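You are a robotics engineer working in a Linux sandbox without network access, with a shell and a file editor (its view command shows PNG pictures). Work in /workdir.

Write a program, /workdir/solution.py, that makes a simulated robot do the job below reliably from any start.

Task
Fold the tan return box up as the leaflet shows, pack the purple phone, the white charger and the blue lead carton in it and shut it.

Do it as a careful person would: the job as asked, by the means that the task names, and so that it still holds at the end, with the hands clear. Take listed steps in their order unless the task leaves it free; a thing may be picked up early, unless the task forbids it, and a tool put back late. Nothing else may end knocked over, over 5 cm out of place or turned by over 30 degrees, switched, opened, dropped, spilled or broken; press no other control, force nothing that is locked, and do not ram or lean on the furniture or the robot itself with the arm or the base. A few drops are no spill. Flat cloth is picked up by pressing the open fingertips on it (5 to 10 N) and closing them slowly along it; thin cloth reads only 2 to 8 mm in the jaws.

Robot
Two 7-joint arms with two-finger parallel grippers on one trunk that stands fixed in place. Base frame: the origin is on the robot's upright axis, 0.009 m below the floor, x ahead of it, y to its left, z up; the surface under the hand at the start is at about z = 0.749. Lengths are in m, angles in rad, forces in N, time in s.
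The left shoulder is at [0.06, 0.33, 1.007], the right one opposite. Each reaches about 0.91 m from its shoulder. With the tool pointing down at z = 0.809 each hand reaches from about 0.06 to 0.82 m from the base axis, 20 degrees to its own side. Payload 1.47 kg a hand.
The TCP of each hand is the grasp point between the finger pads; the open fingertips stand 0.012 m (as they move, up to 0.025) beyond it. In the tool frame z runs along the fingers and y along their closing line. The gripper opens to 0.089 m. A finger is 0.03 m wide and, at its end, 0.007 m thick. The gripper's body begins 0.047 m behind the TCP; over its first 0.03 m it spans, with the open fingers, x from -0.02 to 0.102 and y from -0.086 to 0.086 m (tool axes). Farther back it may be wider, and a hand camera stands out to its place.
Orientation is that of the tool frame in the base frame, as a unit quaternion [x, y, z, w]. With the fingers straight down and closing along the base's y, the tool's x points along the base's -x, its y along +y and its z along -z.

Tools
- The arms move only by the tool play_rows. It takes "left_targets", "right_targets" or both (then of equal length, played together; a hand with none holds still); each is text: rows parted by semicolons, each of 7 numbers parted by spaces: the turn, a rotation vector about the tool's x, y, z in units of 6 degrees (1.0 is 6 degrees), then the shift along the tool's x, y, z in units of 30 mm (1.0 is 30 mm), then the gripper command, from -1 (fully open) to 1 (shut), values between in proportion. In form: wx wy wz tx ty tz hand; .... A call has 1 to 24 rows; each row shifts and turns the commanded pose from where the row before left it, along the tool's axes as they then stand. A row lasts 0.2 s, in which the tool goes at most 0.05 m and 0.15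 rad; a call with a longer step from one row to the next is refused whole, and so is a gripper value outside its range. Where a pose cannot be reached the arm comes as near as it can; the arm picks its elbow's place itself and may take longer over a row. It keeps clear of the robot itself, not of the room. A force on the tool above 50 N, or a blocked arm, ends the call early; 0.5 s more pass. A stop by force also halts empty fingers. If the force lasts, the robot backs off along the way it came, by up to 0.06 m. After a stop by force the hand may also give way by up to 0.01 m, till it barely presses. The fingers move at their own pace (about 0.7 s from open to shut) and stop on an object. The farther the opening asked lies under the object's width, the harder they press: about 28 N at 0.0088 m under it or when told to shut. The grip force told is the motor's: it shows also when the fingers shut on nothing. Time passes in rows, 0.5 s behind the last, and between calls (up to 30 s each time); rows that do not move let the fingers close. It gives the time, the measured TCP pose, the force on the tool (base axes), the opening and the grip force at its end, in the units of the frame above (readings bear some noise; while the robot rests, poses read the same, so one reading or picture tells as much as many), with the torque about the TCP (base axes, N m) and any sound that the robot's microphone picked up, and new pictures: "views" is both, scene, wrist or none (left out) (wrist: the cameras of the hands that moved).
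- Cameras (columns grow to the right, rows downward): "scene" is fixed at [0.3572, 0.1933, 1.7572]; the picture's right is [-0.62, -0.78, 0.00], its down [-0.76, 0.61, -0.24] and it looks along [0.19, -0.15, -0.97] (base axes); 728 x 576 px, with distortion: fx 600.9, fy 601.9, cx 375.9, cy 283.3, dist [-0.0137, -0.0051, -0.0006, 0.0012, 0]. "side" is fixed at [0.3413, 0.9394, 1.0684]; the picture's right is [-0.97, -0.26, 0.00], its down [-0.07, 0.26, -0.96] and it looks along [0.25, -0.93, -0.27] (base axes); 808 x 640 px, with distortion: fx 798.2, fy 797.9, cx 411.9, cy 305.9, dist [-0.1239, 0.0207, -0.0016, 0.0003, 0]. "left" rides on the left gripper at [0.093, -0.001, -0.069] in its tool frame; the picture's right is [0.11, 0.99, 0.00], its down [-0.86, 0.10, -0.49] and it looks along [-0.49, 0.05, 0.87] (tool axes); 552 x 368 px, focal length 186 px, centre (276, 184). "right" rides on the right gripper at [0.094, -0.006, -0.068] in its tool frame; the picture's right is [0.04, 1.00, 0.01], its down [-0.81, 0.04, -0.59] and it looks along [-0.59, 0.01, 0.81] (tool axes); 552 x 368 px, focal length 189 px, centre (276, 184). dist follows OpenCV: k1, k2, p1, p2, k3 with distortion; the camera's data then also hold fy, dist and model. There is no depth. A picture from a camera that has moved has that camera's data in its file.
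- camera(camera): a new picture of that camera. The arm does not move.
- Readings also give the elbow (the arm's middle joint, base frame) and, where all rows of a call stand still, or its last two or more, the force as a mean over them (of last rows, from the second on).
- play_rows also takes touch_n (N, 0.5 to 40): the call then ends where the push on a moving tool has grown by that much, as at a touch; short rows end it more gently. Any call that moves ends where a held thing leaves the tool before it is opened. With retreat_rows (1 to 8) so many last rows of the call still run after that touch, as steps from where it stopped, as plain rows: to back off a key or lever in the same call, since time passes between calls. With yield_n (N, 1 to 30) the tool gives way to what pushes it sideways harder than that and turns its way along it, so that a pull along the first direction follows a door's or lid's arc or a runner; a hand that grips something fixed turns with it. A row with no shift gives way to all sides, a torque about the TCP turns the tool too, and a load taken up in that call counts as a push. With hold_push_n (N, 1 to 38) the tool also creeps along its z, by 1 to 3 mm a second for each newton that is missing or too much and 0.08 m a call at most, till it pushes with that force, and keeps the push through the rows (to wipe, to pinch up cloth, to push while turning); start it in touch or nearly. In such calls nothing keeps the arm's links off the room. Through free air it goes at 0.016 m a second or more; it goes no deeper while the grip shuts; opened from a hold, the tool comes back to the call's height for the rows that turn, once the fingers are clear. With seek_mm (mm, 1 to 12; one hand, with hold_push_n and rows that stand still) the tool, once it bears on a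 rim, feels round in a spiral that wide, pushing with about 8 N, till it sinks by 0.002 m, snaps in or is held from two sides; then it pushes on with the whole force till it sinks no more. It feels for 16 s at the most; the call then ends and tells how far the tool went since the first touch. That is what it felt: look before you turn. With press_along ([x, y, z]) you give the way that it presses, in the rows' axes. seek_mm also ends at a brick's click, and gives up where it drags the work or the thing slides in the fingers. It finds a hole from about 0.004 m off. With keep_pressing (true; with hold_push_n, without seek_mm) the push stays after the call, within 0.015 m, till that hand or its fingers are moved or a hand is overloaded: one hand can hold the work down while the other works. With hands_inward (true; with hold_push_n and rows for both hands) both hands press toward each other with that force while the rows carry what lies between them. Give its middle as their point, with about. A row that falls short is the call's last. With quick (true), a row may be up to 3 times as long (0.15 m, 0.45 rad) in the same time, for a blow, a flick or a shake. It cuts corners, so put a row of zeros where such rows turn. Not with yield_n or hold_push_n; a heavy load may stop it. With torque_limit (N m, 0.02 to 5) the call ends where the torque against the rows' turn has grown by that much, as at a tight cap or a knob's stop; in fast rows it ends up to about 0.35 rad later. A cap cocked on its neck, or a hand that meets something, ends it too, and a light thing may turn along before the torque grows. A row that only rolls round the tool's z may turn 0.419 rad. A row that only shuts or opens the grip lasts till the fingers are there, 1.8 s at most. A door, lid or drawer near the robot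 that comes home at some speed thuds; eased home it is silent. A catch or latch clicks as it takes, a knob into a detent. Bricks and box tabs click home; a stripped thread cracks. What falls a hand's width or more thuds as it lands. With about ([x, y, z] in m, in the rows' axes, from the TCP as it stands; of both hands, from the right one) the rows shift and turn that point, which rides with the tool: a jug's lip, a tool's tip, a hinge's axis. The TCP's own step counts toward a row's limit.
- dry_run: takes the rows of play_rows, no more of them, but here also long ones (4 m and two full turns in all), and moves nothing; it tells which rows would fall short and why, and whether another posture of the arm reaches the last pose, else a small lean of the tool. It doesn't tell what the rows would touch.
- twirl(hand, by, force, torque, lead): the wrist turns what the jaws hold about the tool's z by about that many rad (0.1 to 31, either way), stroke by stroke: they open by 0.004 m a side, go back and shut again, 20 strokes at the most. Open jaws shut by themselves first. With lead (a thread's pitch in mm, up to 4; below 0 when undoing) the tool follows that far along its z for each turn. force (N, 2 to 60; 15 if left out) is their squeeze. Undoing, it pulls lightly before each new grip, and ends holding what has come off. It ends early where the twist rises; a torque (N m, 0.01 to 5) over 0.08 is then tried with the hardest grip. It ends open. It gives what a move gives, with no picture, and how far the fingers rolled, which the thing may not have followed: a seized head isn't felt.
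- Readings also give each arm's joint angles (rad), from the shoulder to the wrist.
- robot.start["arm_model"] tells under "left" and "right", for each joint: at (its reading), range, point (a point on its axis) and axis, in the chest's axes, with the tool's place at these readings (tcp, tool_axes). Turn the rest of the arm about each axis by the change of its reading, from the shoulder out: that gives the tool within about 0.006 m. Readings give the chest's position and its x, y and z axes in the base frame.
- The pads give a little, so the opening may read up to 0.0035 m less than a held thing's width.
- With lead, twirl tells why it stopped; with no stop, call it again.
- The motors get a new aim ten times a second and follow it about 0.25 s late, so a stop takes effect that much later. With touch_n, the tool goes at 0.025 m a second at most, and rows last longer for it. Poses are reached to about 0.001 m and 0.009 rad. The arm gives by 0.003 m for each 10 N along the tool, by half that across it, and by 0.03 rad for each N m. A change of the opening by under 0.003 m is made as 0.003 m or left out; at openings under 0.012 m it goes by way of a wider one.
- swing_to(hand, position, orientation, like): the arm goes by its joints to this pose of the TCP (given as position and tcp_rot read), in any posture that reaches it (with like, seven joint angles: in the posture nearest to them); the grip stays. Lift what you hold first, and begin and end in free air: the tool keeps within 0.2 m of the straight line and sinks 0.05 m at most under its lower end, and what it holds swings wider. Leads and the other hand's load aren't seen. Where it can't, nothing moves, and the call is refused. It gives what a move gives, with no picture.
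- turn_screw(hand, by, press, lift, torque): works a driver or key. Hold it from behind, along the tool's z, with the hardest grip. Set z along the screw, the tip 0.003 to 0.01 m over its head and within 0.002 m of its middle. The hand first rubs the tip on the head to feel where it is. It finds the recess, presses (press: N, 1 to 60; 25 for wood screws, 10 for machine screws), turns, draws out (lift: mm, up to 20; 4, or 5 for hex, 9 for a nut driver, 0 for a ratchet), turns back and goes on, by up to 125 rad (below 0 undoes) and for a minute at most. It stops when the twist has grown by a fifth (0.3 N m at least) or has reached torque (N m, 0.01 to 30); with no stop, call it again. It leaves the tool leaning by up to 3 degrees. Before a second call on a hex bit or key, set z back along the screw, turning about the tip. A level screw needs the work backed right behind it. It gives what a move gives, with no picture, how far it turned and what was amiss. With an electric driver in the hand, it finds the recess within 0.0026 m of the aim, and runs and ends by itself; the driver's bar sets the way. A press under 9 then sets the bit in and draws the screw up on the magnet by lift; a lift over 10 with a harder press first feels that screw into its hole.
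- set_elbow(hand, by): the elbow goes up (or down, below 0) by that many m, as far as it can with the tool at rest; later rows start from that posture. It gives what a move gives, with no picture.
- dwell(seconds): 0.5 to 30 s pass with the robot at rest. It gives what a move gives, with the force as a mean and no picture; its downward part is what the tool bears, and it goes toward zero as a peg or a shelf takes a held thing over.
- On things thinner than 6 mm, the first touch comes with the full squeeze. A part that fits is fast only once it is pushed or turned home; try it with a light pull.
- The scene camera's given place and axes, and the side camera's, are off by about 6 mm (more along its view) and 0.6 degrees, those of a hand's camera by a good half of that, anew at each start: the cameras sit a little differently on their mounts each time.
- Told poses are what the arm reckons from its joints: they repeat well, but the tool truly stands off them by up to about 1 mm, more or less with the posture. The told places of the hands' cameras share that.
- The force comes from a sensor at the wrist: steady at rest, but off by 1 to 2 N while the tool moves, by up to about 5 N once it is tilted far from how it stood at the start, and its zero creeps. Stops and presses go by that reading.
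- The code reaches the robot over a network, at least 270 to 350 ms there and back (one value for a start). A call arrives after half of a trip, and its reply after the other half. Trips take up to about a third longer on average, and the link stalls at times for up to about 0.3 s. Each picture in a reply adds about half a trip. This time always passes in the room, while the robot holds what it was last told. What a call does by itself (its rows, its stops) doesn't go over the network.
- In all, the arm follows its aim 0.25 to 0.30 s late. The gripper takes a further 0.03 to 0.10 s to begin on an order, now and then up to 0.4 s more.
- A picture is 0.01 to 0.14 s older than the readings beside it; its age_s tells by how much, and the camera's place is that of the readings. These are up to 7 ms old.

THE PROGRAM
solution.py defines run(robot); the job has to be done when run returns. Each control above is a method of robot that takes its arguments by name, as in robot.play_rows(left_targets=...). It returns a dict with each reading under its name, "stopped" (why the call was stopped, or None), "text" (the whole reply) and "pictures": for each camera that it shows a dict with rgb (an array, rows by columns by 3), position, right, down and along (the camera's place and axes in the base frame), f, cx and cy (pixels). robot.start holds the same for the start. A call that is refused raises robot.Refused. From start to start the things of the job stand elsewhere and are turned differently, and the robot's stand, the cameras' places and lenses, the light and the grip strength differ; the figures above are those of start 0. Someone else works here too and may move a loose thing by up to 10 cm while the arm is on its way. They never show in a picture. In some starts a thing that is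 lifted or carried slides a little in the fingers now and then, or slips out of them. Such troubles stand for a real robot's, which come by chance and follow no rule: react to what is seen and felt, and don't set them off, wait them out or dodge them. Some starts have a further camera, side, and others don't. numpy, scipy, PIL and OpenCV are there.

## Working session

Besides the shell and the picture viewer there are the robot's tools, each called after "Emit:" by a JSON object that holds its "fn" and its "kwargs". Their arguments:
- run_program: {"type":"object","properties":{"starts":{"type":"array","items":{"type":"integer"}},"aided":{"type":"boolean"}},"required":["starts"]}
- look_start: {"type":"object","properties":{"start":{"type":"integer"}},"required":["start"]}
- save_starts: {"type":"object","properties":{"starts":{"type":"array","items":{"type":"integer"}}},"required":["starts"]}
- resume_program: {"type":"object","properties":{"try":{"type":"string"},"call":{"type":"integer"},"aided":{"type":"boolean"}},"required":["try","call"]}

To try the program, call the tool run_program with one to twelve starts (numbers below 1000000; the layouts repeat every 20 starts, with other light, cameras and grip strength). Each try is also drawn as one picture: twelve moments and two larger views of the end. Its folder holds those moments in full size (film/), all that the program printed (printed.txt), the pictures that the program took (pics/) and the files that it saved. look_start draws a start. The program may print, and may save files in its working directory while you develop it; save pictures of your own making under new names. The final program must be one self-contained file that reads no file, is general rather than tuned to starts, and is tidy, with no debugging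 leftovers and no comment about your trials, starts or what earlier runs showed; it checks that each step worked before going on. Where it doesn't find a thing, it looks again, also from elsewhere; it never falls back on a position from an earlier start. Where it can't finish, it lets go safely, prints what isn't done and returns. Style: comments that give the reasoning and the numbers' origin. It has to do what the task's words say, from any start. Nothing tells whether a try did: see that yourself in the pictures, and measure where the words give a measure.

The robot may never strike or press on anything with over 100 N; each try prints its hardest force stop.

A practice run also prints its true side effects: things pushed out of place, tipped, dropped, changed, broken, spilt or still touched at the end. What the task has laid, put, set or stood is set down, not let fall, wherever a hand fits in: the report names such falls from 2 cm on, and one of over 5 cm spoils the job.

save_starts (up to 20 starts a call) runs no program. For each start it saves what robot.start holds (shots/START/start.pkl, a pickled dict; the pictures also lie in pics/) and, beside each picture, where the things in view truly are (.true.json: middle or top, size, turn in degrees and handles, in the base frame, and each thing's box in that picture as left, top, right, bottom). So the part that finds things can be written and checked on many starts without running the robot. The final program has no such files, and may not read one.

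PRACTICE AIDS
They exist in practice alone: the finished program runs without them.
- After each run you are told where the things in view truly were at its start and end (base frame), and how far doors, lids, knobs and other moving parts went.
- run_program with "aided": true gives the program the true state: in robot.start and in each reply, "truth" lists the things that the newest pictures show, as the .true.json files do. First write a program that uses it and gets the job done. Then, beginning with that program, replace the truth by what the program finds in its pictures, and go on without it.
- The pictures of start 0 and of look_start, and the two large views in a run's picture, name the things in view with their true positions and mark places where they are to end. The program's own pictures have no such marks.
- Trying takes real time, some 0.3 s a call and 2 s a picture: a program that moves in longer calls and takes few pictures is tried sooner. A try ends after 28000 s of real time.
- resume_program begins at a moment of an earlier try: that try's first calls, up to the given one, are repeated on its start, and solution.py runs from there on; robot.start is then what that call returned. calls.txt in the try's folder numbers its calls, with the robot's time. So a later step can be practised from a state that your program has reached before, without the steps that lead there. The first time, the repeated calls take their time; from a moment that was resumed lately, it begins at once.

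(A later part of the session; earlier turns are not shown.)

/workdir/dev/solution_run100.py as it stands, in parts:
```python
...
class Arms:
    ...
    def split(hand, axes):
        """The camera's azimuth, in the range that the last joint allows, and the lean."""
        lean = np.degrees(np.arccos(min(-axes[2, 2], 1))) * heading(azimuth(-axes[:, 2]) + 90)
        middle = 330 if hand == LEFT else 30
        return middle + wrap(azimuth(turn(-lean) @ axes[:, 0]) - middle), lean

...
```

```bash
cd /workdir && cat src/5_fold.py
```

```text
# ---------------------------------------------------------------- folding

# How the front's three creases stand by themselves after each stage.
FRONT = {stage: dict(zip(('front wall', 'wall top', 'inner wall'), angles)) for stage, angles in
         {'flat': (0, 0, 0), 'prised': (0, 13, 0), 'lifted': (20, 13, 0), 'raised': (50, 31, 0), 'rolled': (52, 57, 32),
          'locked': (89, 86, 94)}.items()}
# The slope to which the raised lid springs back, and how back wall and lid may stand.
SLOPE = 42.5
LID = [{'back wall': wall, 'lid': lid} for wall, lid in
       ((0, 0), (15, 0), (30, 0), (43, 0), (55, 0), (15, 25), (30, 25), (50, 25), (50, 50), (70, 70), (88, 92))]
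BEHIND_LID = Way((0, 260, 210), tool(0), 30)


class Crease:
    """Where a panel is worked: a point of its crease, and the panel's width from there."""

    def __init__(self, name, v, width):
        (u, _), self.out = PANELS[name][1:3]
        self.name, self.width = name, width
        self.pivot, self.outward = vec(u, v, CARD / 2), heading(self.out)

    def along(self, angle):
        return self.outward * cos(angle) + Z * sin(angle)

    def onward(self, angle):
        return Z * cos(angle) - self.outward * sin(angle)

    def point(self, angle, short=0):
        """On the face that is pushed, `short` of the free edge."""
        return self.pivot + (self.width - short) * self.along(angle) - CARD / 2 * self.onward(angle)


def front_point(wall, top, inner, out, off=0):
    """A point `out` along the inner wall, `off` its outer face, when the front's
    three creases are bent so; and the way that a push on that face goes."""
    def along(angle):
        return vec(0, -cos(angle), sin(angle))
    total = wall + top + inner
    onward = along(total + 90)
    return (vec(0, -74.1, CARD / 2) + 38.1 * along(wall) + 6.7 * along(wall + top) + out * along(total)
            - (CARD / 2 + off) * onward), onward


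def lid_point(wall, slope, out):
    """A point on the lid's outer face, with the back wall and the lid at these slopes."""
    return (vec(0, 74.1, CARD / 2) + 38 * vec(0, cos(wall), sin(wall)) + out * vec(0, cos(slope), sin(slope))
            + CARD / 2 * vec(0, sin(slope), -cos(slope)))


def on_flap(slope, bent=0, gap=0, off=(0, 0, 0), pull=0, step=25):
    """The waypoint astride the flap, with the lid at that slope and the flap bent so far.
    On the table there is no room beneath it, so the lower finger keeps close to it."""
    along = vec(0, cos(slope), sin(slope))
    return Way(vec(0, 74.1, CARD / 2) + 175.8 * along + off, tool(0, 90 - slope - bent, 90), gap,
               (0, min(CARD - gap, 0) / 2 * (slope == 0), 7), step, pull * along)


def clearance(frame, zones, board):
    """How far the board keeps off zones (half width, least v, greatest v) of a frame."""
    rim = frame.from_base(perimeter(board, 30))
    return min(np.max([abs(rim[:, 0]) - half, low - rim[:, 1], rim[:, 1] - high], 0).min()
               for half, low, high in zones)


class Folder:
    """Finds the box and folds it.  `arms.frame` is the box's frame as last seen."""

    def __init__(self, robot):
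        self.robot, self.arms = robot, Arms(robot)
        self.casts = {name: colour_cast(picture['rgb']) for name, picture in robot.start['pictures'].items()}
        self.mounts = {}
        self.angles = {}
        self.doubts = []
        self.holding = None
        self.place = self.packing_place = self.board = self.edge = None

    # ------------------------------------------------------------ looking

    def view(self, camera):
        return View(self.robot.camera(camera=camera)['pictures'][camera], self.casts[camera],
                    self.mounts.get(camera, np.zeros(6)), [self.arms.body(hand) for hand in HANDS if hand != camera])

    def doubt(self, *names, angles=range(0, 110, 10)):
        """Have the next looks measure these creases."""
        self.doubts = [[{name: angle} for angle in angles] for name in names]

    def look(self, reach=12):
        """Measure the box's place anew, and the creases that are in doubt."""
        frame, angles, loose = self.arms.frame, self.angles, ()
        if self.mounts:
            views = [self.view(hand) for hand in HANDS]
            for choices in self.doubts:
                angles = likeliest(views, frame, [choices[0] | angles] + [angles | choice for choice in choices])
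            # Flat panels fix the box's place, and the wall's top is too narrow to be measured.
            loose = {name for choices in self.doubts for name in choices[0] if abs(angles[name]) > 4} - {'wall top'}
            fit = fit_box(views, frame, angles, loose, reach)
        else:
            fit = fit_box([self.view(LEFT)], frame, angles, reach=reach, free_z=True)
        if fit is None:
            raise Trouble("the box isn't seen where it was")
        self.arms.frame = Frame(*fit[0].origin[:2], frame.origin[2], fit[0].yaw)
        self.angles = angles | {name: fit[1][name] for name in loose}

    def check(self, least, *names):
        for name in names:
            if self.angles[name] < least:
                raise Trouble(f'the {name} stands at only {self.angles[name]:.0f} degrees')

    def relocate(self):
        """Look at the box, and seek it with all cameras if it has gone from its last place."""
        try:
            self.look()
        except Trouble:
            views = [self.view(camera) for camera in (*HANDS, 'scene')]
            self.arms.frame = search_box(views, self.arms.frame, self.angles, 150)
            self.look(reach=20)

    def over(self, hand, point, camera, gap=0):
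        return Way(point, self.arms.leaning(hand, camera, point), gap)

    def aside(self, hand):
        """A waypoint on the hand's own side from which its camera sees the box."""
        return self.over(hand, vec(-20, 270 if hand == LEFT else -190, 170), 0, 30)

    def hover(self, hand, u, v, camera, gap=0, height=100):
        self.arms.move(hand, self.over(hand, vec(u, v, height), camera, gap))
        self.arms.settle(hand)

    # ------------------------------------------------------------ placing the blank

    def survey(self):
        """Find the blank, the table's edge and the board, if need be from several places."""
        arms = self.arms
        arms.move_both({hand: [arms.here(hand, max(1000 - arms.pose(hand)[0][2], 0) * Z)] for hand in HANDS})
        rough = search_box([self.view(camera) for camera in (*HANDS, 'scene')], Frame(570, 50, 745), {}, 350)
        arms.frame = Frame(*np.clip(rough.origin, (450, -150, 0), (600, 220, 999)))
        # The hands turn their cameras round by the inner side, so they part first.
        arms.move(LEFT, arms.here(LEFT, (0, 220 - arms.tip(LEFT)[1], 0)))
        arms.swing(RIGHT, Way((0, -220, 240), tool(0), OPEN))
        arms.swing(LEFT, Way((0, 120, 240), tool(0), OPEN))
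        views = []
        for ahead, apart in ((0, 0), (70, 60), (-70, 120)):
            for hand, v, camera in ((LEFT, 120 + apart, 0), (RIGHT, -220 - apart, 0), (RIGHT, -220 - apart, 80)):
                self.hover(hand, ahead, v, camera, OPEN, 240)
                views.append(self.view(hand))
            fit = fit_box(views[-3:-2], search_box(views[-3:], rough, {}, 200), {}, reach=20, free_z=True)
            if fit:
                self.edge, self.board = find_table_edge(views, fit[0]), find_board(views, fit[0])
                if self.edge and self.board is not None:
                    arms.frame = fit[0]
                    return self.choose_place()
        raise Trouble("the flat box, the table's edge or the board wasn't found")

    def choose_place(self):
        arms, box, edge = self.arms, self.arms.frame, self.edge
        # Both hands reach all creases when the box lies square to the table, some
        # 470 ahead.  Its bottom stays on the table, the hands stay within the
        # stretch that the blank has left free, and its front keeps off the board.
        # Where that puts it far ahead, it goes to the left for the left hand's sake.
        free = edge.from_base(box.to_base(plane(vec(-119, 119), vec(-119, 240))))[..., 0].max()
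        for y in np.arange(min(40, box.origin[1] + 180), 330, 5):
            rim = edge.moved(v=(y - edge.to_base(130 * X)[1]) / cos(edge.yaw))
            self.place = rim.moved(np.clip(470 - rim.origin[0], 100, max(135, free - 185)))
            farthest = Way(box.from_base(self.place.to_base(137 * X)), tool(0, 10, edge.yaw - box.yaw), 0, 22 * X)
            if (clearance(self.place, [(150, -170, 300), (45, -222, 0)], self.board) > 0
                    and (arms.slack(LEFT, farthest) > 22 or y > 160)):
                break
        # Later it comes nearer the right hand, as far as leaves the left wrist
        # 185 from its shoulder at the near wing; the elbow folds no further.
        for v in np.arange(-np.clip(self.place.origin[1] - 10, 0, 90), 140, 10):
            self.packing_place = self.place.moved(v=v)
            nearest = box.from_base(self.packing_place.to_base((-128, 230, 145)))
            if arms.slack(LEFT, Way(nearest, tool(0, 90 - SLOPE, 90 + edge.yaw - box.yaw))) < ARM - 185:
                break

    def feel(self, hand, v):
        """Set the fingertips on the flat card and give the height at which they bear."""
        arms = self.arms

        def way(z, step, force=0):
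            return Way((0, v, z), tool(0), 44, step=step, push=-force * Z)

        arms.move(hand, way(70, 40), way(20, 20))
        free = arms.force(hand)[2]
        if not arms.move(hand, way(-20, 3), touch_n=4):
            raise Trouble("the fingers didn't meet the card")
        arms.move(hand, way(arms.tip(hand)[2], 40, 8))
        if arms.force(hand)[2] - free < 3:
            raise Trouble("the fingers don't bear on the card")
        height = arms.tip(hand)[2]
        arms.move(hand, way(height + 3, 4), way(70, 40))
        return height

    def slide(self):
        """Slide the box to its place under both hands' shut fingertips.  The farther
        apart they press, the better they turn it against the table's friction."""
        arms, bent = self.arms, {name for name, angle in self.angles.items() if angle > 5}
        back, front = 190 if 'flap' in bent else 264, -30 if 'wall top' in bent else -135
        self.let_go()
        for count in range(4):
            arms.move_both({hand: [self.over(hand, vec(0, v, 150), 0)] for hand, v in ((LEFT, 150), (RIGHT, -110))})
            for hand in HANDS:
                arms.settle(hand)
            self.relocate()
            off = norm((self.place.origin - arms.frame.origin)[:2])
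            if off < 10 and abs(wrap(self.place.yaw - arms.frame.yaw)) < 3:
                return
            if not count and not self.mounts:
                arms.frame = arms.frame.moved(z=self.feel(LEFT, 150) - CARD)
            path = self.slide_path(90 if 'inner wall' in bent else 158)
            # The card falls behind the fingers by about a tenth of the way; the leading hand allows for that.
            lag = arms.frame.from_base(self.place.origin)[1] / 8
            spots = {LEFT: (back - max(lag, 0)) * Y, RIGHT: (front - min(lag, 0)) * Y}
            arms.move_both({hand: [self.over(hand, spot + 80 * Z, 0)] for hand, spot in spots.items()})
            arms.move_both({hand: self.drag(hand, arms.frame.from_base([frame.to_base(spot) for frame in path]))
                            for hand, spot in spots.items()}, in_step=True)
            arms.frame = path[-1]
        raise Trouble("the box doesn't slide to its place")

    def slide_path(self, front):
        """The box's frames on the way, bowed away from the board as little as keeps off it."""
        frame = self.arms.frame
        zones = [(132, 38 - front, 240), (95, -front, 280)]
        goal, yaw = frame.from_base(self.place.origin) * (1, 1, 0), wrap(self.place.yaw - frame.yaw)
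        away = -heading(azimuth(frame.from_base(self.board.mean(0))))

        def path(bow):
            return [frame.moved(*k * goal + bow * min(k, 1 - k, .1) * 10 * away, yaw * ramp(k, .1, .9))
                    for k in np.linspace(0, 1, 11)]

        def room(bow):
            return min(clearance(place, zones, self.board) for place in path(bow)[1:])
        return path(max(range(0, 70, 10), key=lambda bow: min(room(bow), 15)))

    def drag(self, hand, points):
        """Waypoints that draw the card along the points: 12 N down, and 7 N ahead for the friction."""
        axes = min((self.arms.leaning(hand, 0, point) for point in points), key=lambda axes: -axes[2, 2])

        def way(point, up, step, push=(0, 0, 0)):
            return Way(point + (CARD + up) * Z, axes, 0, lowest_corner(axes), step, push)

        return [way(points[0], 6, 30), way(points[0], 0, 3), way(points[0], 0, 4, -12 * Z),
                *[way(b, 0, 18, 7 * heading(azimuth(b - a)) - 12 * Z) for a, b in zip(points, points[1:])],
                way(points[-1], 0, 18, -12 * Z), way(points[-1], 3, 4), way(points[-1], 80, 40)]

    def calibrate(self):
        """Feel the table with each hand and find how the hand cameras sit."""
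        arms, views, heights = self.arms, {}, {}
        for hand, other, side in ((LEFT, RIGHT, 1), (RIGHT, LEFT, -1)):
            arms.move(other, Way((-20, 50 - 340 * side, 200), tool(0), 30))
            views[hand] = []
            for camera, v, height in ((0, 210, 170), (-90, 40, 130), (0, -60, 130), (90, 40, 110)):
                self.hover(hand, 0, 30 + side * v, side * camera, OPEN, height)
                views[hand].append(self.view(hand))
            heights[hand] = self.feel(hand, 30 + side * 60)
        arms.frame = arms.frame.moved(z=heights[LEFT] - CARD)
        arms.height_error[RIGHT] += heights[RIGHT] - heights[LEFT]
        self.mounts, arms.frame = calibrate(views, arms.frame)

    # ------------------------------------------------------------ holding down

    def hold(self, hand, v, lean=35, z=CARD, camera=0, force=32, look=True):
        """Pin the card at v with shut fingers, the wrist leant out of the other hand's way."""
        arms, other = self.arms, RIGHT if hand == LEFT else LEFT
        if self.holding == (hand, v):
            return
        axes = tool(camera, lean, 90 if hand == LEFT else -90)

        def way(height, step=40, press=0):
            return Way((0, v, height), axes, 0, lowest_corner(axes), step, -press * Z)

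        self.let_go()
        if look:
            arms.move_both({other: [self.aside(other)], hand: [arms.here(hand)] * 2 + [way(85)]})
            arms.settle(hand)
            self.look()
        free = arms.force(hand)[2]
        arms.move(hand, way(85), way(z + 5, 30), way(z, 3), way(z, 4, force))
        self.holding = hand, v
        felt = arms.force(hand)[2] - free
        if felt < force / 3:
            raise Trouble("the holding hand doesn't bear on the box")
        if abs(felt - force) > 3:
            lag = (arms.aim[hand][0] - arms.pose(hand)[0]) @ arms.frame.axes
            arms.move(hand, arms.here(hand, np.clip(force / felt - 1, -.3, max(25 / norm(lag) - 1, 0)) * lag))
< truncated lines 286-367 >
...int(angle, 6) if angle > 90 else crease.point(angle) - 6 * Z
            return Way(point + off * crease.outward + up * Z, axes, 0, corner, step, force * crease.onward(angle))

        arms.move(hand, *[way(start, off=8, up=40, step=40)] * 2, way(start, off=8, step=14), way(start), way(90, 3),
                  *[way(angle, force) for angle, force in stages])
        arms.wait(2)
        arms.move(hand, *[way(angle) for angle in np.arange(stages[-1][0] - 8, 90, -16)], way(86), way(86, off=6),
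                  way(86, off=6, up=40, step=20))
        self.angles[crease.name] = 88
        # A side that is bent far over presses its ears backward on the flat walls.
        for name, (parent, *_) in PANELS.items():
            if parent == crease.name:
                self.angles.setdefault(name, -37)

    def ear(self, hand, side, end):
        """Sweep an ear of a standing side inward with shut fingers, far enough to stay at 90.

        They push low down and near the ear's end, or the side would give instead of the ear.
        """
        su, sv = SIDES[side], 1 if end == 'back' else -1
        axes = self.arms.leaning(hand, 0, vec(su * 150, sv * 112, 10))
        height = 17 + abs(axes[2, :2]) @ (HALF_FINGER, PAD)

        def way(angle, off=0, up=0, step=12):
            along, outer = vec(-su * sin(angle), sv * cos(angle), 0), vec(su * cos(angle), sv * sin(angle), 0)
            # Before the right angle, the push passes from one corner of the fingers to the next.
            to_middle = vec(su * HALF_FINGER * (1 - 2 * ramp(angle, 45, 90)), sv * (4 + 8 * ramp(angle, 0, 40)), 0)
            return Way(vec(su * 94, sv * 70.8, height + up) + (39 - 2 * sv) * along + (CARD / 2 + off) * outer
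                       + to_middle, axes, at=(0, 0, -10), step=step)

        self.arms.move(hand, way(0, 42, 55, 40), way(0, 42, step=20), way(0, step=15))
        self.arms.move(hand, *[way(angle) for angle in np.linspace(15, 155, 10)])
        self.arms.wait(2.5)
        self.arms.move(hand, way(125), way(95, 3), way(95, 3, 55, 20))
        self.angles.update({f'{side} {end} ear': 90, side + ' side': 79})

    # ------------------------------------------------------------ the leaflet's steps

    def stand(self, crease, first, stages, least):
        """Bend a panel so that it stays upright, from wherever an earlier attempt has left it."""
        self.doubt(crease.name)
        if self.angles.get(crease.name, 0) < 40:
            self.bend(crease, 90, first)
        self.overbend(LEFT, crease, 90, min(self.angles[crease.name], 80), stages)
        self.hover(LEFT, 0, max(crease.pivot[1], 60), 90)
        self.look()
        self.check(least, crease.name)

    def fold_side(self, side):
        self.hold(RIGHT, -45)
        self.stand(Crease(side + ' side', 30, 38), 120, ((110, 5), (138, 8), (161, 15)), 82)

    def fold_ears(self, end):
        hand, names = (LEFT if end == 'back' else RIGHT), [f'{side} {end} ear' for side in SIDES]
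        above = (0, 60, 90) if hand == LEFT else (0, -65, -90)
        self.doubt(*names, angles=(-38, 0, 30, 90))
        self.hold(*((RIGHT, -45) if hand == LEFT else (LEFT, 50)))
        for _ in range(3):
            self.hover(hand, *above)
            self.look()
            sides = [side for side, name in zip(SIDES, names) if self.angles[name] < 70]
            if not sides:
                return
            for side in sides:
                self.ear(hand, side, end)
        raise Trouble(f"the {end} ears don't stay folded")

    def right_sides(self):
        """Folding the ears pulls the sides outward a little; a short hold rights them."""
        self.doubt('right side', 'left side')
        self.hold(LEFT, 50)
        for side in reversed(SIDES):
            self.overbend(RIGHT, Crease(side + ' side', -45, 38), -90, 75, ((93, 4),))
        self.hover(RIGHT, 0, -60, -90)
        self.look()
        self.check(79, 'right side', 'left side')

    def raise_front(self):
        """Hook the front's free edge, bring the wall up and crease it over the ears."""
        arms = self.arms

        def pad(point, step=10, push=(0, 0, 0)):
            return Way(point, tool(0, 4, -90), 44, (0, 22, 0), step, push)

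        self.hover(RIGHT, 0, -135, 0, 44)
        self.look()
        hook = [pad((0, -161, 6), 30), pad((0, -161, 0), 3, -2 * Z), pad((0, -155, 0), 3, -2 * Z),
                *[pad((0, LOST_WAY - 155, 0), 3, (0, 8, -2))] * 4]
        # On the flat card only the pad's tip bears on the cut edge.  It holds by friction
        # as long as it pushes along the card, within some 30 degrees.  This bends
        # the wall's top, whose set then keeps the edge 10 off the table for a deep hold.
        ways = []
        for creases in ((1, 0, 0), (3, 2, 2), (5, 5, 5), (3, 11, 9), *[(0, top, 11) for top in (28, 38, 44, 50)]):
            point, onward = front_point(*creases, 36.3 - LOST_WAY)
            ways.append(pad(point, push=3.5 * onward + 12 * np.cross(onward, X)))
        arms.move(RIGHT, *hook, *ways, *ways[-1:] * 12, pad(front_point(0, 40, 8, 36.3)[0]),
                  pad(front_point(0, 25, 3, 42)[0]), pad((0, -161, 15)))
        ways = hook + [pad(front_point(wall, 19, 6, 36.3)[0] + LOST_WAY * Y - 10 * Z, push=force * Y)
                       for wall, force in ((4, 7), (11, 6), (19, 6), (29, 5), (42, 3), (56, 1))]
        for *creases, force in ((70, 19, 6, 2.5), (82, 19, 6, 2.5), (91, 22, 9, 6), (91, 38, 10, 6), (91, 55, 10, 6)):
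            point, onward = front_point(*creases, 24)
            ways.append(pad(point, push=force * onward))
        arms.move(RIGHT, *ways)
        arms.wait(2)
        loaded = arms.force(RIGHT)
        back = [front_point(*creases, 24, off)[0]
                for *creases, off in ((88, 45, 5, 0), (75, 38, 3, 0), (60, 33, 0, 0), (48, 28, 0, 4))]
        arms.move(RIGHT, *map(pad, back), pad(back[-1] + (0, -5, 30), 30))
        if norm(loaded - arms.force(RIGHT)) < 2:
            raise Trouble("the front wall didn't come up")
        self.angles.update(FRONT['raised'])

    def roll_front(self):
        """Roll the inner wall over the ears with shut fingers, till its tabs meet the bottom."""
        arms = self.arms

        def way(wall, top, inner, out=30, force=0, lean=0, off=0, up=0, step=10):
            # Once the inner wall points downward, the fingertips' other edge bears on it.
            past = wall + top + inner > 180 + lean
            point, onward = front_point(wall, top, inner, out - 2 * PAD * past, off)
            return Way(point + up * Z, tool(0, lean, -90), 0, (0, PAD if past else -PAD, 0), step,
                       force * onward - 2 * past * Z)

        arms.move(RIGHT, *[way(48, 28, 0, off=10, up=22)] * 3, way(48, 28, 0, off=10), way(48, 28, 0),
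                  way(65, 35, 4, force=2), way(80, 42, 6, force=3), way(91, 50, 8, force=5), way(91, 70, 10, 33, 6))
        arms.move(RIGHT, *[way(91, top, inner, out, 7.5, lean, step=4) for top, inner, out, lean in
                           ((92, 12, 37, 0), (97, 30, 38, 0), (97, 48, 39, 0), (96, 62, 39, -6))])
        arms.wait(2)
        arms.move(RIGHT, *[Way((0, v, z), tool(0), step=step) for v, z, step in
                           ((-40, 25, 20), (-36, 40, 10), (-45, 65, 10), (-80, 80, 12), (-110, 80, 15))])
        self.angles.update(FRONT['rolled'])

    def lock_front(self):
        """Straddle the rolled front, squeeze it together and press its tabs home."""
        arms = self.arms

        def pad(point, lean, gap, step=10, push=(0, 0, 0), squeeze=0):
            return Way(point, tool(0, lean, -90), gap, (0, gap / 2, 0), step, push, squeeze)

        wall = Crease('front wall', -74.1, 38.1)
        # The outer pad stands the wall up; the leant hand keeps the other finger over the roll.
        arms.move(RIGHT, pad((0, -120, 70), 38, 0, 20), *[pad((0, -125, 60), 38, 60, 20)] * 2,
                  pad(wall.point(40, 4) - 4 * wall.onward(40), 38, 60, 15),
                  *[pad(wall.point(angle, 6), 38, 60, push=3 * wall.onward(angle)) for angle in (55, 72, 89)])
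        arms.move(RIGHT, *[pad(wall.point(89, 6), 38, gap, push=4 * Y) for gap in (52, 44, 38, 34, 34)],
                  pad(wall.point(89, 6), 0, 34, push=(0, 4, -4)))
        arms.move(RIGHT, *[pad((0, -77, z), 0, 34, 3, -8 * Z) for z in (22, 4, 4)], pad((0, -76, 5), 0, 34))
        for gap, z in ((31, 5), (23, 5), (17, 5), (17, 17)):
            arms.move(RIGHT, *[pad((0, -75.5, z), 0, gap, squeeze=5)] * 2)
        # The pads slide down as they shut, which draws the tabs into their slots.
        arms.move(RIGHT, *[pad((0, -75.5, 7), 0, 10, 5, -16 * Z, 10)] * 4)
        squeezed = arms.gap(RIGHT)
        arms.move(RIGHT, arms.here(RIGHT, relaxed=True, step=5))
        arms.set_grip(RIGHT, 24)
        arms.move(RIGHT, Way((0, -70, 58), tool(0), 24, step=20))
        if squeezed > 13:
            raise Trouble("the front wall doesn't close up")
        arms.move(RIGHT, *[Way((0, -68, 55), tool(0))] * 2, Way((0, -68, 43), tool(0), step=5))
        for force in (22, 35):
            arms.move(RIGHT, *[Way((0, -68, 41), tool(0), step=4, push=-force * Z)] * 3)
            if arms.clicks >= 2:
                break
        arms.move(RIGHT, Way((0, -68, 43), tool(0), step=4), Way((0, -68, 100), tool(0)))
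        self.angles.update(FRONT['locked'])
        if arms.clicks < 2:
            raise Trouble("the front's two tabs didn't click home")

    def fold_front(self):
        self.doubts = [list(FRONT.values())]
        self.hold(LEFT, 50)
        if self.angles.get('front wall', 0) < 36:
            self.raise_front()
            self.look()
            self.check(36, 'front wall')
        if self.angles['wall top'] + self.angles['inner wall'] < 60:
            self.roll_front()
            self.look()
        self.lock_front()
        self.look()
        self.check(78, 'front wall')

    def bring_nearer(self):
        """The front no longer lies on the table, so the lid may come nearer the right hand."""
        self.place = self.packing_place
        self.slide()

    def raise_back(self):
        """Stand the back wall up, with the flap bent just enough to serve as a handle.
        The hand pulls, so that the lid's own crease stays straight."""
        arms = self.arms
        self.doubts = [LID]
        if self.angles.get('back wall', 0) > 30:
            return
        self.hold(RIGHT, 146, lean=42)
        self.bend(Crease('flap', 249.9, 29.7), 0, 62)
        arms.move(LEFT, on_flap(0, 55, 44, (0, 34, 40)), on_flap(0, 55, 44, 34 * Y, step=12),
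                  *[on_flap(0, 55, gap, step=6) for gap in (44, 32, 20, 10, 10)], on_flap(0, 55))
        self.take_card('flap')
        self.hold(RIGHT, -15, lean=24, look=False)
        arms.move(LEFT, *[on_flap(slope, .58 * (96 - slope), pull=4) for slope in (0, 20, 35, 50, 65, 80, 90, 96)])
        arms.wait(2)
        arms.move(LEFT, *[on_flap(slope) for slope in (85, 70, 55, SLOPE)])
        self.leave_card()
        self.angles.update({'back wall': SLOPE, 'lid': 0, 'flap': 5})
        self.look()
        self.check(30, 'back wall')

    def take_card(self, name):
        self.arms.set_grip(LEFT, 0)
        if not .7 * CARD < self.arms.gap(LEFT) < 3 * CARD:
            raise Trouble(f'the fingers missed the {name}')

    def leave_card(self):
        arms = self.arms
        arms.set_grip(LEFT, 30)
        arms.move(LEFT, arms.here(LEFT, -70 * arms.here(LEFT).axes[:, 2], step=25), BEHIND_LID)

    def crease_wing(self, side):
        """Fold a wing in the air.  The lid gives to a single newton across its face, so the
        fingers first twist the wing round, then push it on sideways and squeeze it onto the lid."""
        arms, sign, name = self.arms, SIDES[side], side + ' wing'
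        square = tool(0, 90 - SLOPE, 90)
        crease = vec(sign * 89.5, 74.1, CARD / 2) - 145 * square[:, 2]

        def astride(angle, gap=0, back=0, step=25):
            return Way(crease, square @ turn(sign * angle * Z), gap, (-sign * (11 + HALF_FINGER), 0, back), step)

        def push(angle, gap, force=0, off=0, back=0, step=8):
            """A corner of the upper finger on the wing, the lower finger behind the lid.
            It starts low, lest it ride over the wing's edge."""
            out = 17 + 6 * ramp(angle, 70, 110)
            corner = vec(sign * (out * cos(angle) + CARD / 2 * sin(angle) + off), out * sin(angle), 0)
            return Way(crease + square @ corner, square, gap, (-sign * HALF_FINGER, gap / 2, back), step,
                       -sign * force * X)

        start = self.angles[name]
        arms.move(LEFT, BEHIND_LID, astride(start, 50, 70, 40), astride(start, 50))
        self.take_card(name)
        arms.move(LEFT, astride(122))
        arms.wait(1.5)
        arms.move(LEFT, astride(68))
        arms.set_grip(LEFT, 16)
        self.angles[name] = 67
        arms.move(LEFT, astride(68, 16, 68), push(70, 38, off=14, back=68, step=30), push(70, 38, off=14, step=25))
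        arms.move(LEFT, push(70, 38, off=3), push(90, 38, 4), push(108, 38, 5))
        arms.move(LEFT, *[push(112, 28, 5)] * 2, push(132, 23, 5), push(150, 16, 5), push(164, 8, 4))
        arms.wait(4)
        arms.set_grip(LEFT, 16)
        arms.move(LEFT, push(140, 27), push(115, 38), push(90, 38), push(88, 38, off=12),
                  push(88, 38, off=12, back=68, step=25), BEHIND_LID)
        self.angles[name] = 95

    def crease_flap(self):
        """The flap is left springy: it presses on the front wall, and that holds the lid shut."""
        arms, start = self.arms, self.angles['flap']
        before = 60 * vec(0, cos(SLOPE + start), sin(SLOPE + start))
        arms.move(LEFT, BEHIND_LID, on_flap(SLOPE, start, 50, before, step=40), on_flap(SLOPE, start, 50))
        self.take_card('flap')
        arms.move(LEFT, on_flap(SLOPE, 45), on_flap(42, 73), on_flap(32, 102))
        arms.wait(2)
        arms.move(LEFT, on_flap(40, 75), on_flap(48, 54))
        arms.wait(1.5)
        self.leave_card()
        self.angles.update({'back wall': SLOPE, 'flap': 53})

    def fold_on_lid(self, name, crease, least, u, camera):
        """Crease a panel of the raised lid till it stays bent.  Only a camera that faces
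        the lid from nearly over the crease can tell the angle by the outline."""
        self.doubt(name)
        self.doubts.insert(0, LID)
        for _ in range(3):
            self.hover(LEFT, u, 110, camera, 30, 190)
            self.look()
            if self.angles[name] > least:
                self.doubts = [LID]
                return
            crease()
        raise Trouble(f"the {name} doesn't stay folded")

    def fold_wing(self, side):
        self.hold(RIGHT, 50)
        self.fold_on_lid(side + ' wing', partial(self.crease_wing, side), 84, 55 * SIDES[side], 90)

    def fold_flap(self):
        self.hold(RIGHT, -15, lean=24)
        self.fold_on_lid('flap', self.crease_flap, 38, -20, 0)
```

```bash
cd /workdir && cat src/6_pack.py
```

```text
# ---------------------------------------------------------------- packing and shutting

# Heights of a carried thing's underside.  It goes low, so that a slip is a short fall,
# and higher only across the 41 mm walls, in case it has slid in the fingers.
CARRY_HEIGHT, CROSSING_HEIGHT = 46, 60

# Where and how the fingertips take a thing, its width between them and their gap before they
# close; the hand's axes once it lies along the box, and the fingertips' place from its underside.
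Grasp = namedtuple('Grasp', 'thing point axes width gap packing shift')


def spot_for(thing):
    """The phone lies along the front wall, the charger and the carton side by side along the back
    wall, with room for the fingers.  What stands on edge is set down before its spot."""
    length, width, _ = thing.scale * vec(*SIZES[thing.name])
    spot = {'phone': vec(0, width / 2 - 52, 0), 'charger': vec(46, 52 - width / 2, 0),
            'carton': vec(length / 2 - 74, 61 - width / 2, 0)}[thing.name]
    return spot - (thing.up != 2) * (thing.height + thing.width) / 2 * Y


def poke(v, z, force=0, lean=3, step=5):
    """The waypoint for shut fingers whose edge works on the box from the front."""
    return Way((0, v, z), tool(-90, lean, -90), 0, (-HALF_FINGER, 0, 0), step, force * Y)


class Packer(Folder):
    """Packs the folded box, shuts it, and sees the whole job through."""

    def __init__(self, robot):
        super().__init__(robot)
        self.last_seen, self.picks = {}, dict.fromkeys(SIZES, 0)
        self.bumps = []
        self.carried = None

    def grounds(self):
        """The table, less the 15 by which its edge may be misjudged; the board; the room in the box."""
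        frame, edge = self.arms.frame, self.edge
        level = frame.origin * Z
        return [Prism(rectangle(2000, 3000)[:, :2], 1, edge.axes, edge.to_base(1015 * X) * (1, 1, 0) + level - Z),
                Prism(self.board[:, :2], BOARD_HEIGHT, np.eye(3), level),
                Prism(rectangle(188, 146)[:, :2], 40, frame.axes, frame.origin)]

    def fixtures(self):
        """The table, the board and the box."""
        return [*self.grounds()[:2], *box_prisms(self.arms.frame, self.angles).values()]

    def grounded(self, thing):
        """Pictures tell heights only to some mm, so what nearly lies flat on the ground is put there."""
        drop = min(prism.depth(thing.middle + 9 * Z, -Z) for prism in self.fixtures()) - 9 - thing.height / 2
        if abs(drop) > 6 or thing.axes[2, 2] < cos(5):
            return thing
        return Thing(thing.name, thing.up, thing.middle - drop * Z, turn(azimuth(thing.axes[:, 0]) * Z), thing.scale)

    def find(self, name):
        """Look for a thing where it was last, over the board, on the way to the box, in the box
        and round the board's corners.  Gives the thing and the others that are seen with it."""
        frame = self.arms.frame
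        self.board[:, 2] = frame.origin[2] + BOARD_HEIGHT
        middle = self.board.mean(0)
        spots = [*np.linspace(middle, frame.origin, 3), *(middle + .7 * (self.board - middle))]
        if name in self.last_seen:
            spots.insert(0, self.last_seen[name])
        centred = False
        while spots:
            spot, views = spots.pop(0), []
            for camera in (80, -10, -100):
                self.hover(RIGHT, *frame.from_base(spot)[:2], camera, OPEN, 125)
                views.append(self.view(RIGHT))
            x, y, _ = self.edge.from_base(spot)
            points = self.edge.to_base(plane(np.arange(max(x - 200, 0), x + 200, 4), np.arange(y - 220, y + 220, 4)))
            points[..., 2] = frame.origin[2] + 18
            things = {key: thing for key in SIZES if (thing := find_thing(views, key, self.grounds(), points))}
            self.last_seen = {key: thing.middle for key, thing in things.items()} | self.last_seen
            if name in things:
                self.last_seen[name] = things[name].middle
                if centred or norm((things[name].middle - spot)[:2]) < 65:
                    return self.grounded(things.pop(name)), things.values()
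                centred = True
                spots.insert(0, things[name].middle)
        raise Trouble(f"the {name} wasn't found")

    def plan_grasp(self, thing, others):
        """Of the grasps that the hand can reach and that fit between the things round
        about, the one that is squarest, most central and deepest."""
        arms, frame = self.arms, self.arms.frame
        obstacles = self.fixtures() + [other.prism() for other in others] + self.bumps
        self.bumps = []
        lying, spot = frame.axes.T @ thing.axes, spot_for(thing)
        top = frame.from_base(thing.middle) + thing.height / 2 * lying[:, 2]
        wanted = np.clip(thing.height - 5, 12, 15)
        # Far off, the wrist has to lean.  A pitch keeps the pads flat on the thing, so it costs less than a roll.
        options = vec(*itertools.product((0, 90), (0, 180), range(-16, 17, 4), (0, 4, 8, 14, 22, 32), (1, -1),
                                         (0, .15, -.15, .3, -.3), (0, 12)))
        costs, best = abs(options) @ (.4, 0, 2.5, 1, 0, 80, 1), (np.inf, None)
        for k in np.argsort(costs):
            if costs[k] > best[0]:
                break
            quarter, flip, roll, pitch, pitch_sign, off_centre, tighter = options[k]
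            length, width = thing.size[:2][::-1 if quarter else 1]
            square, pitched, gap = lying @ tool(quarter + flip), turn(pitch_sign * pitch * Y), width + 20 - tighter
            axes = square @ turn(roll * X) @ pitched
            camera, lean = arms.split(RIGHT, axes)
            if gap > 86 or abs(camera - 5) > 130 or norm(lean) > 40:
                continue
            entry = top + off_centre * length * square[:, 0]
            eyes = frame.to_base(entry + (underside(width, gap) - 80 * Z) @ axes.T)
            free = min(prism.depth(eyes, frame.axes @ axes[:, 2]).min() for prism in obstacles) - 80
            slant = width / 2 * sin(abs(roll))
            depth = min(wanted + slant, free + 1)
            cost = costs[k] + .02 * abs(camera) + 4 * (wanted + slant - depth)
            if depth - slant > 4 and cost < best[0]:
                packing = tool(-quarter) @ pitched
                shift = thing.height * Z + off_centre * length * heading(-quarter) + depth * packing[:, 2]
                ways = Way(entry + depth * axes[:, 2], axes, width), Way(spot + shift, packing, width)
                if all(arms.slack(RIGHT, way) > 10 for way in ways):
                    best = cost, Grasp(thing, ways[0].point, axes, width, gap, packing, shift)
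        if not best[1]:
            raise Trouble(f"the fingers can't get at the {thing.name}")
        return best[1]

    def holds(self, width):
        return abs(self.arms.gap(RIGHT) - width) < max(4, .15 * width) and self.arms.grip_force(RIGHT) > 3

    def pick(self, grasp):
        arms, thing = self.arms, grasp.thing

        def astride(back, step=30, gap=grasp.gap):
            return Way(grasp.point - back * grasp.axes[:, 2], grasp.axes, grasp.width, step=step,
                       squeeze=grasp.width - gap)

        arms.move(RIGHT, astride(75, gap=OPEN))
        arms.settle(RIGHT)
        view = self.view(RIGHT)
        extents = patch_extents(view, thing_mask(view, thing.name, self.grounds()), thing)
        if extents is None or np.median(abs(thing.misfit(view, extents))) > 5:
            raise Trouble(f"the {thing.name} isn't where it was")
        arms.move(RIGHT, *[astride(60)] * 3)
        if arms.move(RIGHT, astride(0, 5), touch_n=5) and norm(arms.tip(RIGHT) - grasp.point) > 7:
            tips = [arms.frame.to_base(arms.tip(RIGHT, side * (grasp.gap + PAD) / 2 * Y)) for side in (1, -1)]
            self.bumps = [Prism(rectangle(24, 24)[:, :2], 50, np.eye(3), tip - 50 * Z) for tip in tips]
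            raise Trouble(f'a finger met something beside the {thing.name}')
        # The carton is soft and gets about 10 N; the others get the full grip.
        arms.set_grip(RIGHT, grasp.width - 2 if thing.name == 'carton' else max(grasp.width - 11, 0))
        for _ in range(2):
            if arms.grip_force(RIGHT) < 6:
                arms.set_grip(RIGHT, arms.opening[RIGHT] - 3.1)
        if not self.holds(grasp.width):
            raise Trouble(f'the fingers missed the {thing.name}')
        short = (grasp.point - arms.tip(RIGHT)) @ grasp.axes[:, 2]
        self.carried = grasp._replace(width=arms.gap(RIGHT), shift=grasp.shift - short * grasp.packing[:, 2])
        lift = max(CARRY_HEIGHT - arms.frame.from_base(thing.corners())[:, 2].min(), 10)
        arms.move(RIGHT, arms.here(RIGHT, lift * (Z - grasp.axes[:, 2] * (1, 1, 0)), step=15), carrying=True)

    def carrying(self, point, step):
        """The waypoint that has the middle of the carried thing's underside at a point."""
        grasp = self.carried
        return Way(point + grasp.shift, grasp.packing, grasp.width, step=step,
                   squeeze=grasp.width - self.arms.opening[RIGHT])

    def check_hold(self):
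        if not self.holds(self.carried.width):
            raise Trouble(f'the {self.carried.thing.name} slipped out')

    def lower(self, spot):
        """Carry the thing over a spot, lower it till it bears, and give the height of its underside."""
        arms = self.arms
        arms.move(RIGHT, self.carrying(spot + CROSSING_HEIGHT * Z, 30), self.carrying(spot + CARRY_HEIGHT * Z, 15),
                  carrying=True)
        self.look()
        self.check_hold()
        arms.move(RIGHT, *[self.carrying(spot + z * Z, step) for z, step in ((CARRY_HEIGHT, 5), (8, 5), (-4, 2))],
                  touch_n=3.5, carrying=True)
        self.check_hold()
        return arms.tip(RIGHT)[2] - self.carried.shift[2]

    def lay_over(self, thing, spot):
        """Lay a thing that stands on edge flat: the front finger tips it, and its upper
        edge rides down on the pad of the other."""
        foot = spot + (0, thing.width / 2, CARD)

        def pad(angle, depth, play):
            gap = thing.width + play
            return Way(foot + thing.height * vec(0, cos(angle), sin(angle)) - depth * Z,
                       tool(0, min(90 - angle, 6), 90), gap, (0, -gap / 2, 0), 5)

        self.arms.move(RIGHT, *[pad(*stage) for stage in ((90, 14, 8), (80, 13, 10), (68, 12, 12), (55, 11, 14),
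                                                          (42, 10, 16), (30, 8, 18), (20, 7, 20), (12, 5, 22))])
        self.arms.move(RIGHT, self.arms.here(RIGHT, 9 * Y, step=3))

    def put(self):
        arms, grasp = self.arms, self.carried
        spot = spot_for(grasp.thing)
        start = (arms.tip(RIGHT) - grasp.shift) * (1, 1, 0)
        if norm(start) > 200:
            arms.move(RIGHT, self.carrying(start * 190 / norm(start) + CARRY_HEIGHT * Z, 30), carrying=True)
        arms.move(RIGHT, arms.here(RIGHT, (CROSSING_HEIGHT + grasp.shift[2] - arms.tip(RIGHT)[2]) * Z), carrying=True)
        self.check_hold()
        if self.lower(spot) > 20 and self.lower(spot := spot * .8) > 20:
            raise Trouble(f"the {grasp.thing.name} doesn't go down into the box")
        self.carried, self.last_seen[grasp.thing.name] = None, arms.frame.origin
        arms.set_grip(RIGHT, grasp.width + 7)
        if grasp.thing.up != 2:
            self.lay_over(grasp.thing, spot)
        arms.move(RIGHT, arms.here(RIGHT, 50 * Z, step=15))

    def lies_well(self, thing):
        """Flat, under the lid's height, and clear of where the wings and the flap go in.
        A thing that isn't at its own spot is moved there, unless that has failed twice."""
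        corners = self.arms.frame.from_base(thing.corners())
        at_spot = (abs(corners - spot_for(thing)) - thing.size / 2)[:, :2].max() < 18
        front = -70 if thing.height < 11 else -63       # the flap ends 10 over the bottom
        return (((corners > (-89, front, -9)) & (corners < (89, 75, 38))).all()
                and (at_spot or self.picks[thing.name] > 2))

    def pack(self, name):
        self.let_go()
        self.arms.move(LEFT, Way((0, 330, 200), tool(0), OPEN))
        for _ in range(4):
            if not self.carried:
                thing, others = self.find(name)
                if norm(thing.middle - self.arms.frame.origin) < 170:
                    self.look()
                if self.lies_well(thing):
                    return
                self.picks[name] += 1
                self.pick(self.plan_grasp(thing, others))
            self.put()
        raise Trouble(f"the {name} doesn't lie well in the box")

    def shut(self):
        """The left hand brings the lid over and backs the box; the right hand tucks the flap in."""
        arms, gap = self.arms, 80

        def push_lid(wall, slope, out, lean, up_finger=0, off=(0, 0, 0), step=15):
            return Way(lid_point(wall, slope, out) + off, tool(0, lean, 90), gap, (0, gap / 2 + PAD, -up_finger), step)

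        def straddle(slope, back=0, force=0, gap=gap, step=5):
            """One fingertip on the lid, the other halfway up behind the back wall."""
            behind = vec(0, 75.5 + back, 20)
            point = min((lid_point(90, slope, out) for out in np.arange(40, 100, .2)),
                        key=lambda p: abs(norm(p - behind) - gap))
            return Way(point, tool(0, np.degrees(np.arcsin((point[2] - 20) / gap)), 90), gap, (0, gap / 2, 0), step,
                       -force * Z)

        self.hold(RIGHT, -72.5, lean=30, z=41, camera=-90, force=18)
        arms.move(LEFT, Way((0, 330, 190), tool(0), gap), push_lid(25, 25, 138, 20, 7, (0, 20, 110), 40),
                  push_lid(25, 25, 138, 35, 7, (0, 20, 0), 30), push_lid(25, 25, 138, 35, 7))
        arms.move(LEFT, push_lid(40, 40, 138, 35, 7), push_lid(55, 55, 138, 35, 7), push_lid(70, 74, 125, 35),
                  push_lid(88, 98, 115, 35))
        arms.move(LEFT, push_lid(90, 115, 100, 30), push_lid(90, 130, 88, 25), push_lid(90, 142, 81, 22))
        self.holding = None
        arms.move(RIGHT, *[arms.here(RIGHT, up * Z, step=6, relaxed=True) for up in (0, 10)],
                  poke(-110, 58, lean=30, step=30))
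        arms.move(LEFT, push_lid(90, 152, 76, 28), straddle(162, back=3))
        # The free box creeps forward under the lid's push; set it back against the finger behind it.
        arms.move(RIGHT, poke(-95, 30, lean=25, step=20), poke(-72.5, 30, 3, 25))
        arms.frame = arms.frame.moved(v=3)
        arms.move(RIGHT, poke(-100, 32, lean=25, step=20), poke(-100, 60, step=20), poke(-85, 60), poke(-76.4, 50.6, 4))
        arms.move(RIGHT, poke(-67.5, 45.8, 4), poke(-62, 44.4, 4))
        for slope, v in ((168, -62.5), (172, -64), (175, -65)):
            arms.move_both({LEFT: [straddle(slope, force=8, step=2)], RIGHT: [poke(v, 43, 3)]})
        arms.move(RIGHT, poke(-75, 44), poke(-100, 50, step=15), poke(-100, 70, step=20), poke(-45, 70, step=30))
        arms.move(RIGHT, poke(-45, 50), poke(-45, 41, step=2), poke(-45, 39, step=2))
        arms.move(LEFT, straddle(170, back=8, gap=88))
        arms.move(LEFT, arms.here(LEFT, (0, 20, 80)), self.aside(LEFT))
        arms.wait(5)
        self.angles.update({'back wall': 88, 'lid': 92, 'flap': 90})
        self.check_shut()
        self.leave_edge()

    def check_shut(self):
        """Left to itself, the lid has to stay level with the front wall's top, which is 41 high."""
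        arms = self.arms
        arms.move(RIGHT, poke(-45, 80, step=15))
        arms.wait(5)
        touched = arms.move(RIGHT, poke(-45, 36, step=3), touch_n=2.5)
        height = arms.tip(RIGHT, -HALF_FINGER * X)[2]
        arms.move(RIGHT, poke(-45, 60), poke(-130, 120, step=30))
        if not touched or height > 46:
            raise Trouble("the lid doesn't stay shut")

    def leave_edge(self):
        """Where reach has kept the box at the table's edge, push it in till its middle is 135 from
        there.  The fingers' back meets its near side 102 from the middle."""
        arms = self.arms
        for _ in range(3):
            self.look()
            short = 135 - self.edge.from_base(arms.frame.origin)[0]
            if short < 10:
                return
            stages = (-122, 80, 30), (-122, 30, 15), (short - 102, 30, 4), (short - 115, 30, 8), (short - 115, 80, 20)
            arms.move(RIGHT, *[Way((u, -5, z), tool(-90), step=step) for u, z, step in stages])
            arms.frame = arms.frame.moved(short)
            self.check_shut()
        raise Trouble("the box stays at the table's edge")

    # ------------------------------------------------------------ the whole job

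    def withdraw(self):
        """Let go of the card and lift both hands clear; a carried thing stays in the hand."""
        arms, self.holding = self.arms, None
        if self.carried and not self.holds(self.carried.width):
            self.last_seen[self.carried.thing.name], self.carried = arms.pose(RIGHT)[0], None
        hands = [LEFT] if self.carried else HANDS
        arms.move_both({hand: [arms.here(hand, opening=arms.gap(hand) + 10 * (1 < arms.gap(hand) < 75),
                                         step=6, relaxed=True)] * 3 for hand in hands})
        arms.move_both({hand: [arms.here(hand, max(130 - arms.tip(hand)[2], 0) * (Z - .15 * X), step=20)]
                        for hand in hands})
        if self.carried:
            above = (arms.tip(RIGHT) - self.carried.shift) * (1, 1, 0)
            arms.move(RIGHT, *[self.carrying(point + CROSSING_HEIGHT * Z, 20) for point in (above, -130 * Y)],
                      carrying=True)
        if self.place:
            for hand in hands:
                # Rows can't undo an elbow that has gone past straight, which is at 0.18 rad.
                if arms.joints(hand)[3] < .25:
                    arms.swing(hand, self.aside(hand))
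            arms.move_both({hand: [self.aside(hand)] for hand in hands})

    def give_up(self):
        """Set a carried thing down where it is, and get the hands clear."""
        arms, grasp, self.carried = self.arms, self.carried, None
        with suppress(Trouble):
            if grasp:
                height = arms.tip(RIGHT)[2] - grasp.shift[2]
                arms.move(RIGHT, arms.here(RIGHT, -height * Z, step=4), touch_n=3.5)
        with suppress(Trouble):
            self.withdraw()

    def recover(self):
        """Get the hands clear, find the box again, and bring it back if it has left its place."""
        arms = self.arms
        self.withdraw()
        if self.place:
            self.relocate()
            if norm(arms.frame.to_base(rectangle(188, 400)) - self.place.to_base(rectangle(188, 400))).max() > 40:
                if self.angles.get('back wall', 0) < 5:
                    self.slide()

    def unwind(self):
        """While an upper arm stands upright, its first and third joints can drift against each other.
        Past a quarter turn, that throws the elbow outward, on the right against the wall.  Between
        steps the third joint needs no more than 0.8 rad, so an arm that is beyond it is swung back."""
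        arms = self.arms
        wound = [hand for hand in HANDS if abs(arms.joints(hand)[2]) > .9]
        if self.place and wound:
            self.let_go()
            ways = {hand: self.over(hand, vec(0, v, 220), 0, 30) for hand, v in ((LEFT, 300), (RIGHT, -60))}
            for hand in HANDS:
                arms.move(hand, ways[hand])
            for hand in wound:
                arms.swing(hand, ways[hand])

    def attempt(self, words, step):
        for attempt in range(5):
            try:
                if attempt:
                    self.recover()
                self.unwind()
                step()
                return True
            except Trouble as trouble:
                print(f'Trying to {words}: {trouble}.')
        return False

    def work(self):
        steps = {'find the box': self.survey, 'slide the box within reach': self.slide,
                 'measure the table and the cameras': self.calibrate,
                 **{f'fold the {side} side up': partial(self.fold_side, side) for side in SIDES},
                 **{f'fold the {end} ears in': partial(self.fold_ears, end) for end in ('back', 'front')},
                 'right the sides': self.right_sides, 'fold and lock the front': self.fold_front,
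                 'bring the box nearer': self.bring_nearer, 'raise the back wall': self.raise_back,
                 **{f"fold the lid's {side} wing": partial(self.fold_wing, side) for side in SIDES},
                 "fold the lid's flap": self.fold_flap,
                 **{f'pack the {name}': partial(self.pack, name) for name in SIZES}, 'shut the box': self.shut}
        for index, (words, step) in enumerate(steps.items()):
            if not self.attempt(words, step):
                self.give_up()
                print('Not done:', '; '.join(list(steps)[index:]) + '.')
                return
        print('The box is folded, packed and shut.')


def run(robot):
    Packer(robot).work()
```

```bash
cd /workdir && python3 - <<'E'
import glob
from PIL import Image, ImageDraw
W,H=440,348
m=Image.new('RGB',(W*4,H*3))
for k,s in enumerate(range(330,340)):
    f=sorted(glob.glob(f'runs/102_start{s}/film/*'))
    if k==0: print(f)
    last=[x for x in f if 'end' not in x][-1]
    im=Image.open(last).convert('RGB').resize((W,H))
    ImageDraw.Draw(im).text((4,4),f'{s} {last.split("/")[-1]}',fill='yellow')
    m.paste(im,(W*(k%4),H*(k//4)))
m.save('dev/ends102.png')
E
cmp solution.py runs/102_start339/solution.py && cmp solution.py dev/solution_run100.py && echo "solution.py = tested version"
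```

```text
['runs/102_start330/film/00_0s.png', 'runs/102_start330/film/01_33s.png', 'runs/102_start330/film/02_73s.png', 'runs/102_start330/film/03_100s.png', 'runs/102_start330/film/04_145s.png', 'runs/102_start330/film/05_212s.png', 'runs/102_start330/film/06_298s.png', 'runs/102_start330/film/07_424s.png', 'runs/102_start330/film/08_584s.png', 'runs/102_start330/film/09_690s.png', 'runs/102_start330/film/10_811s.png', 'runs/102_start330/film/11_902s.png']
solution.py = tested version
```

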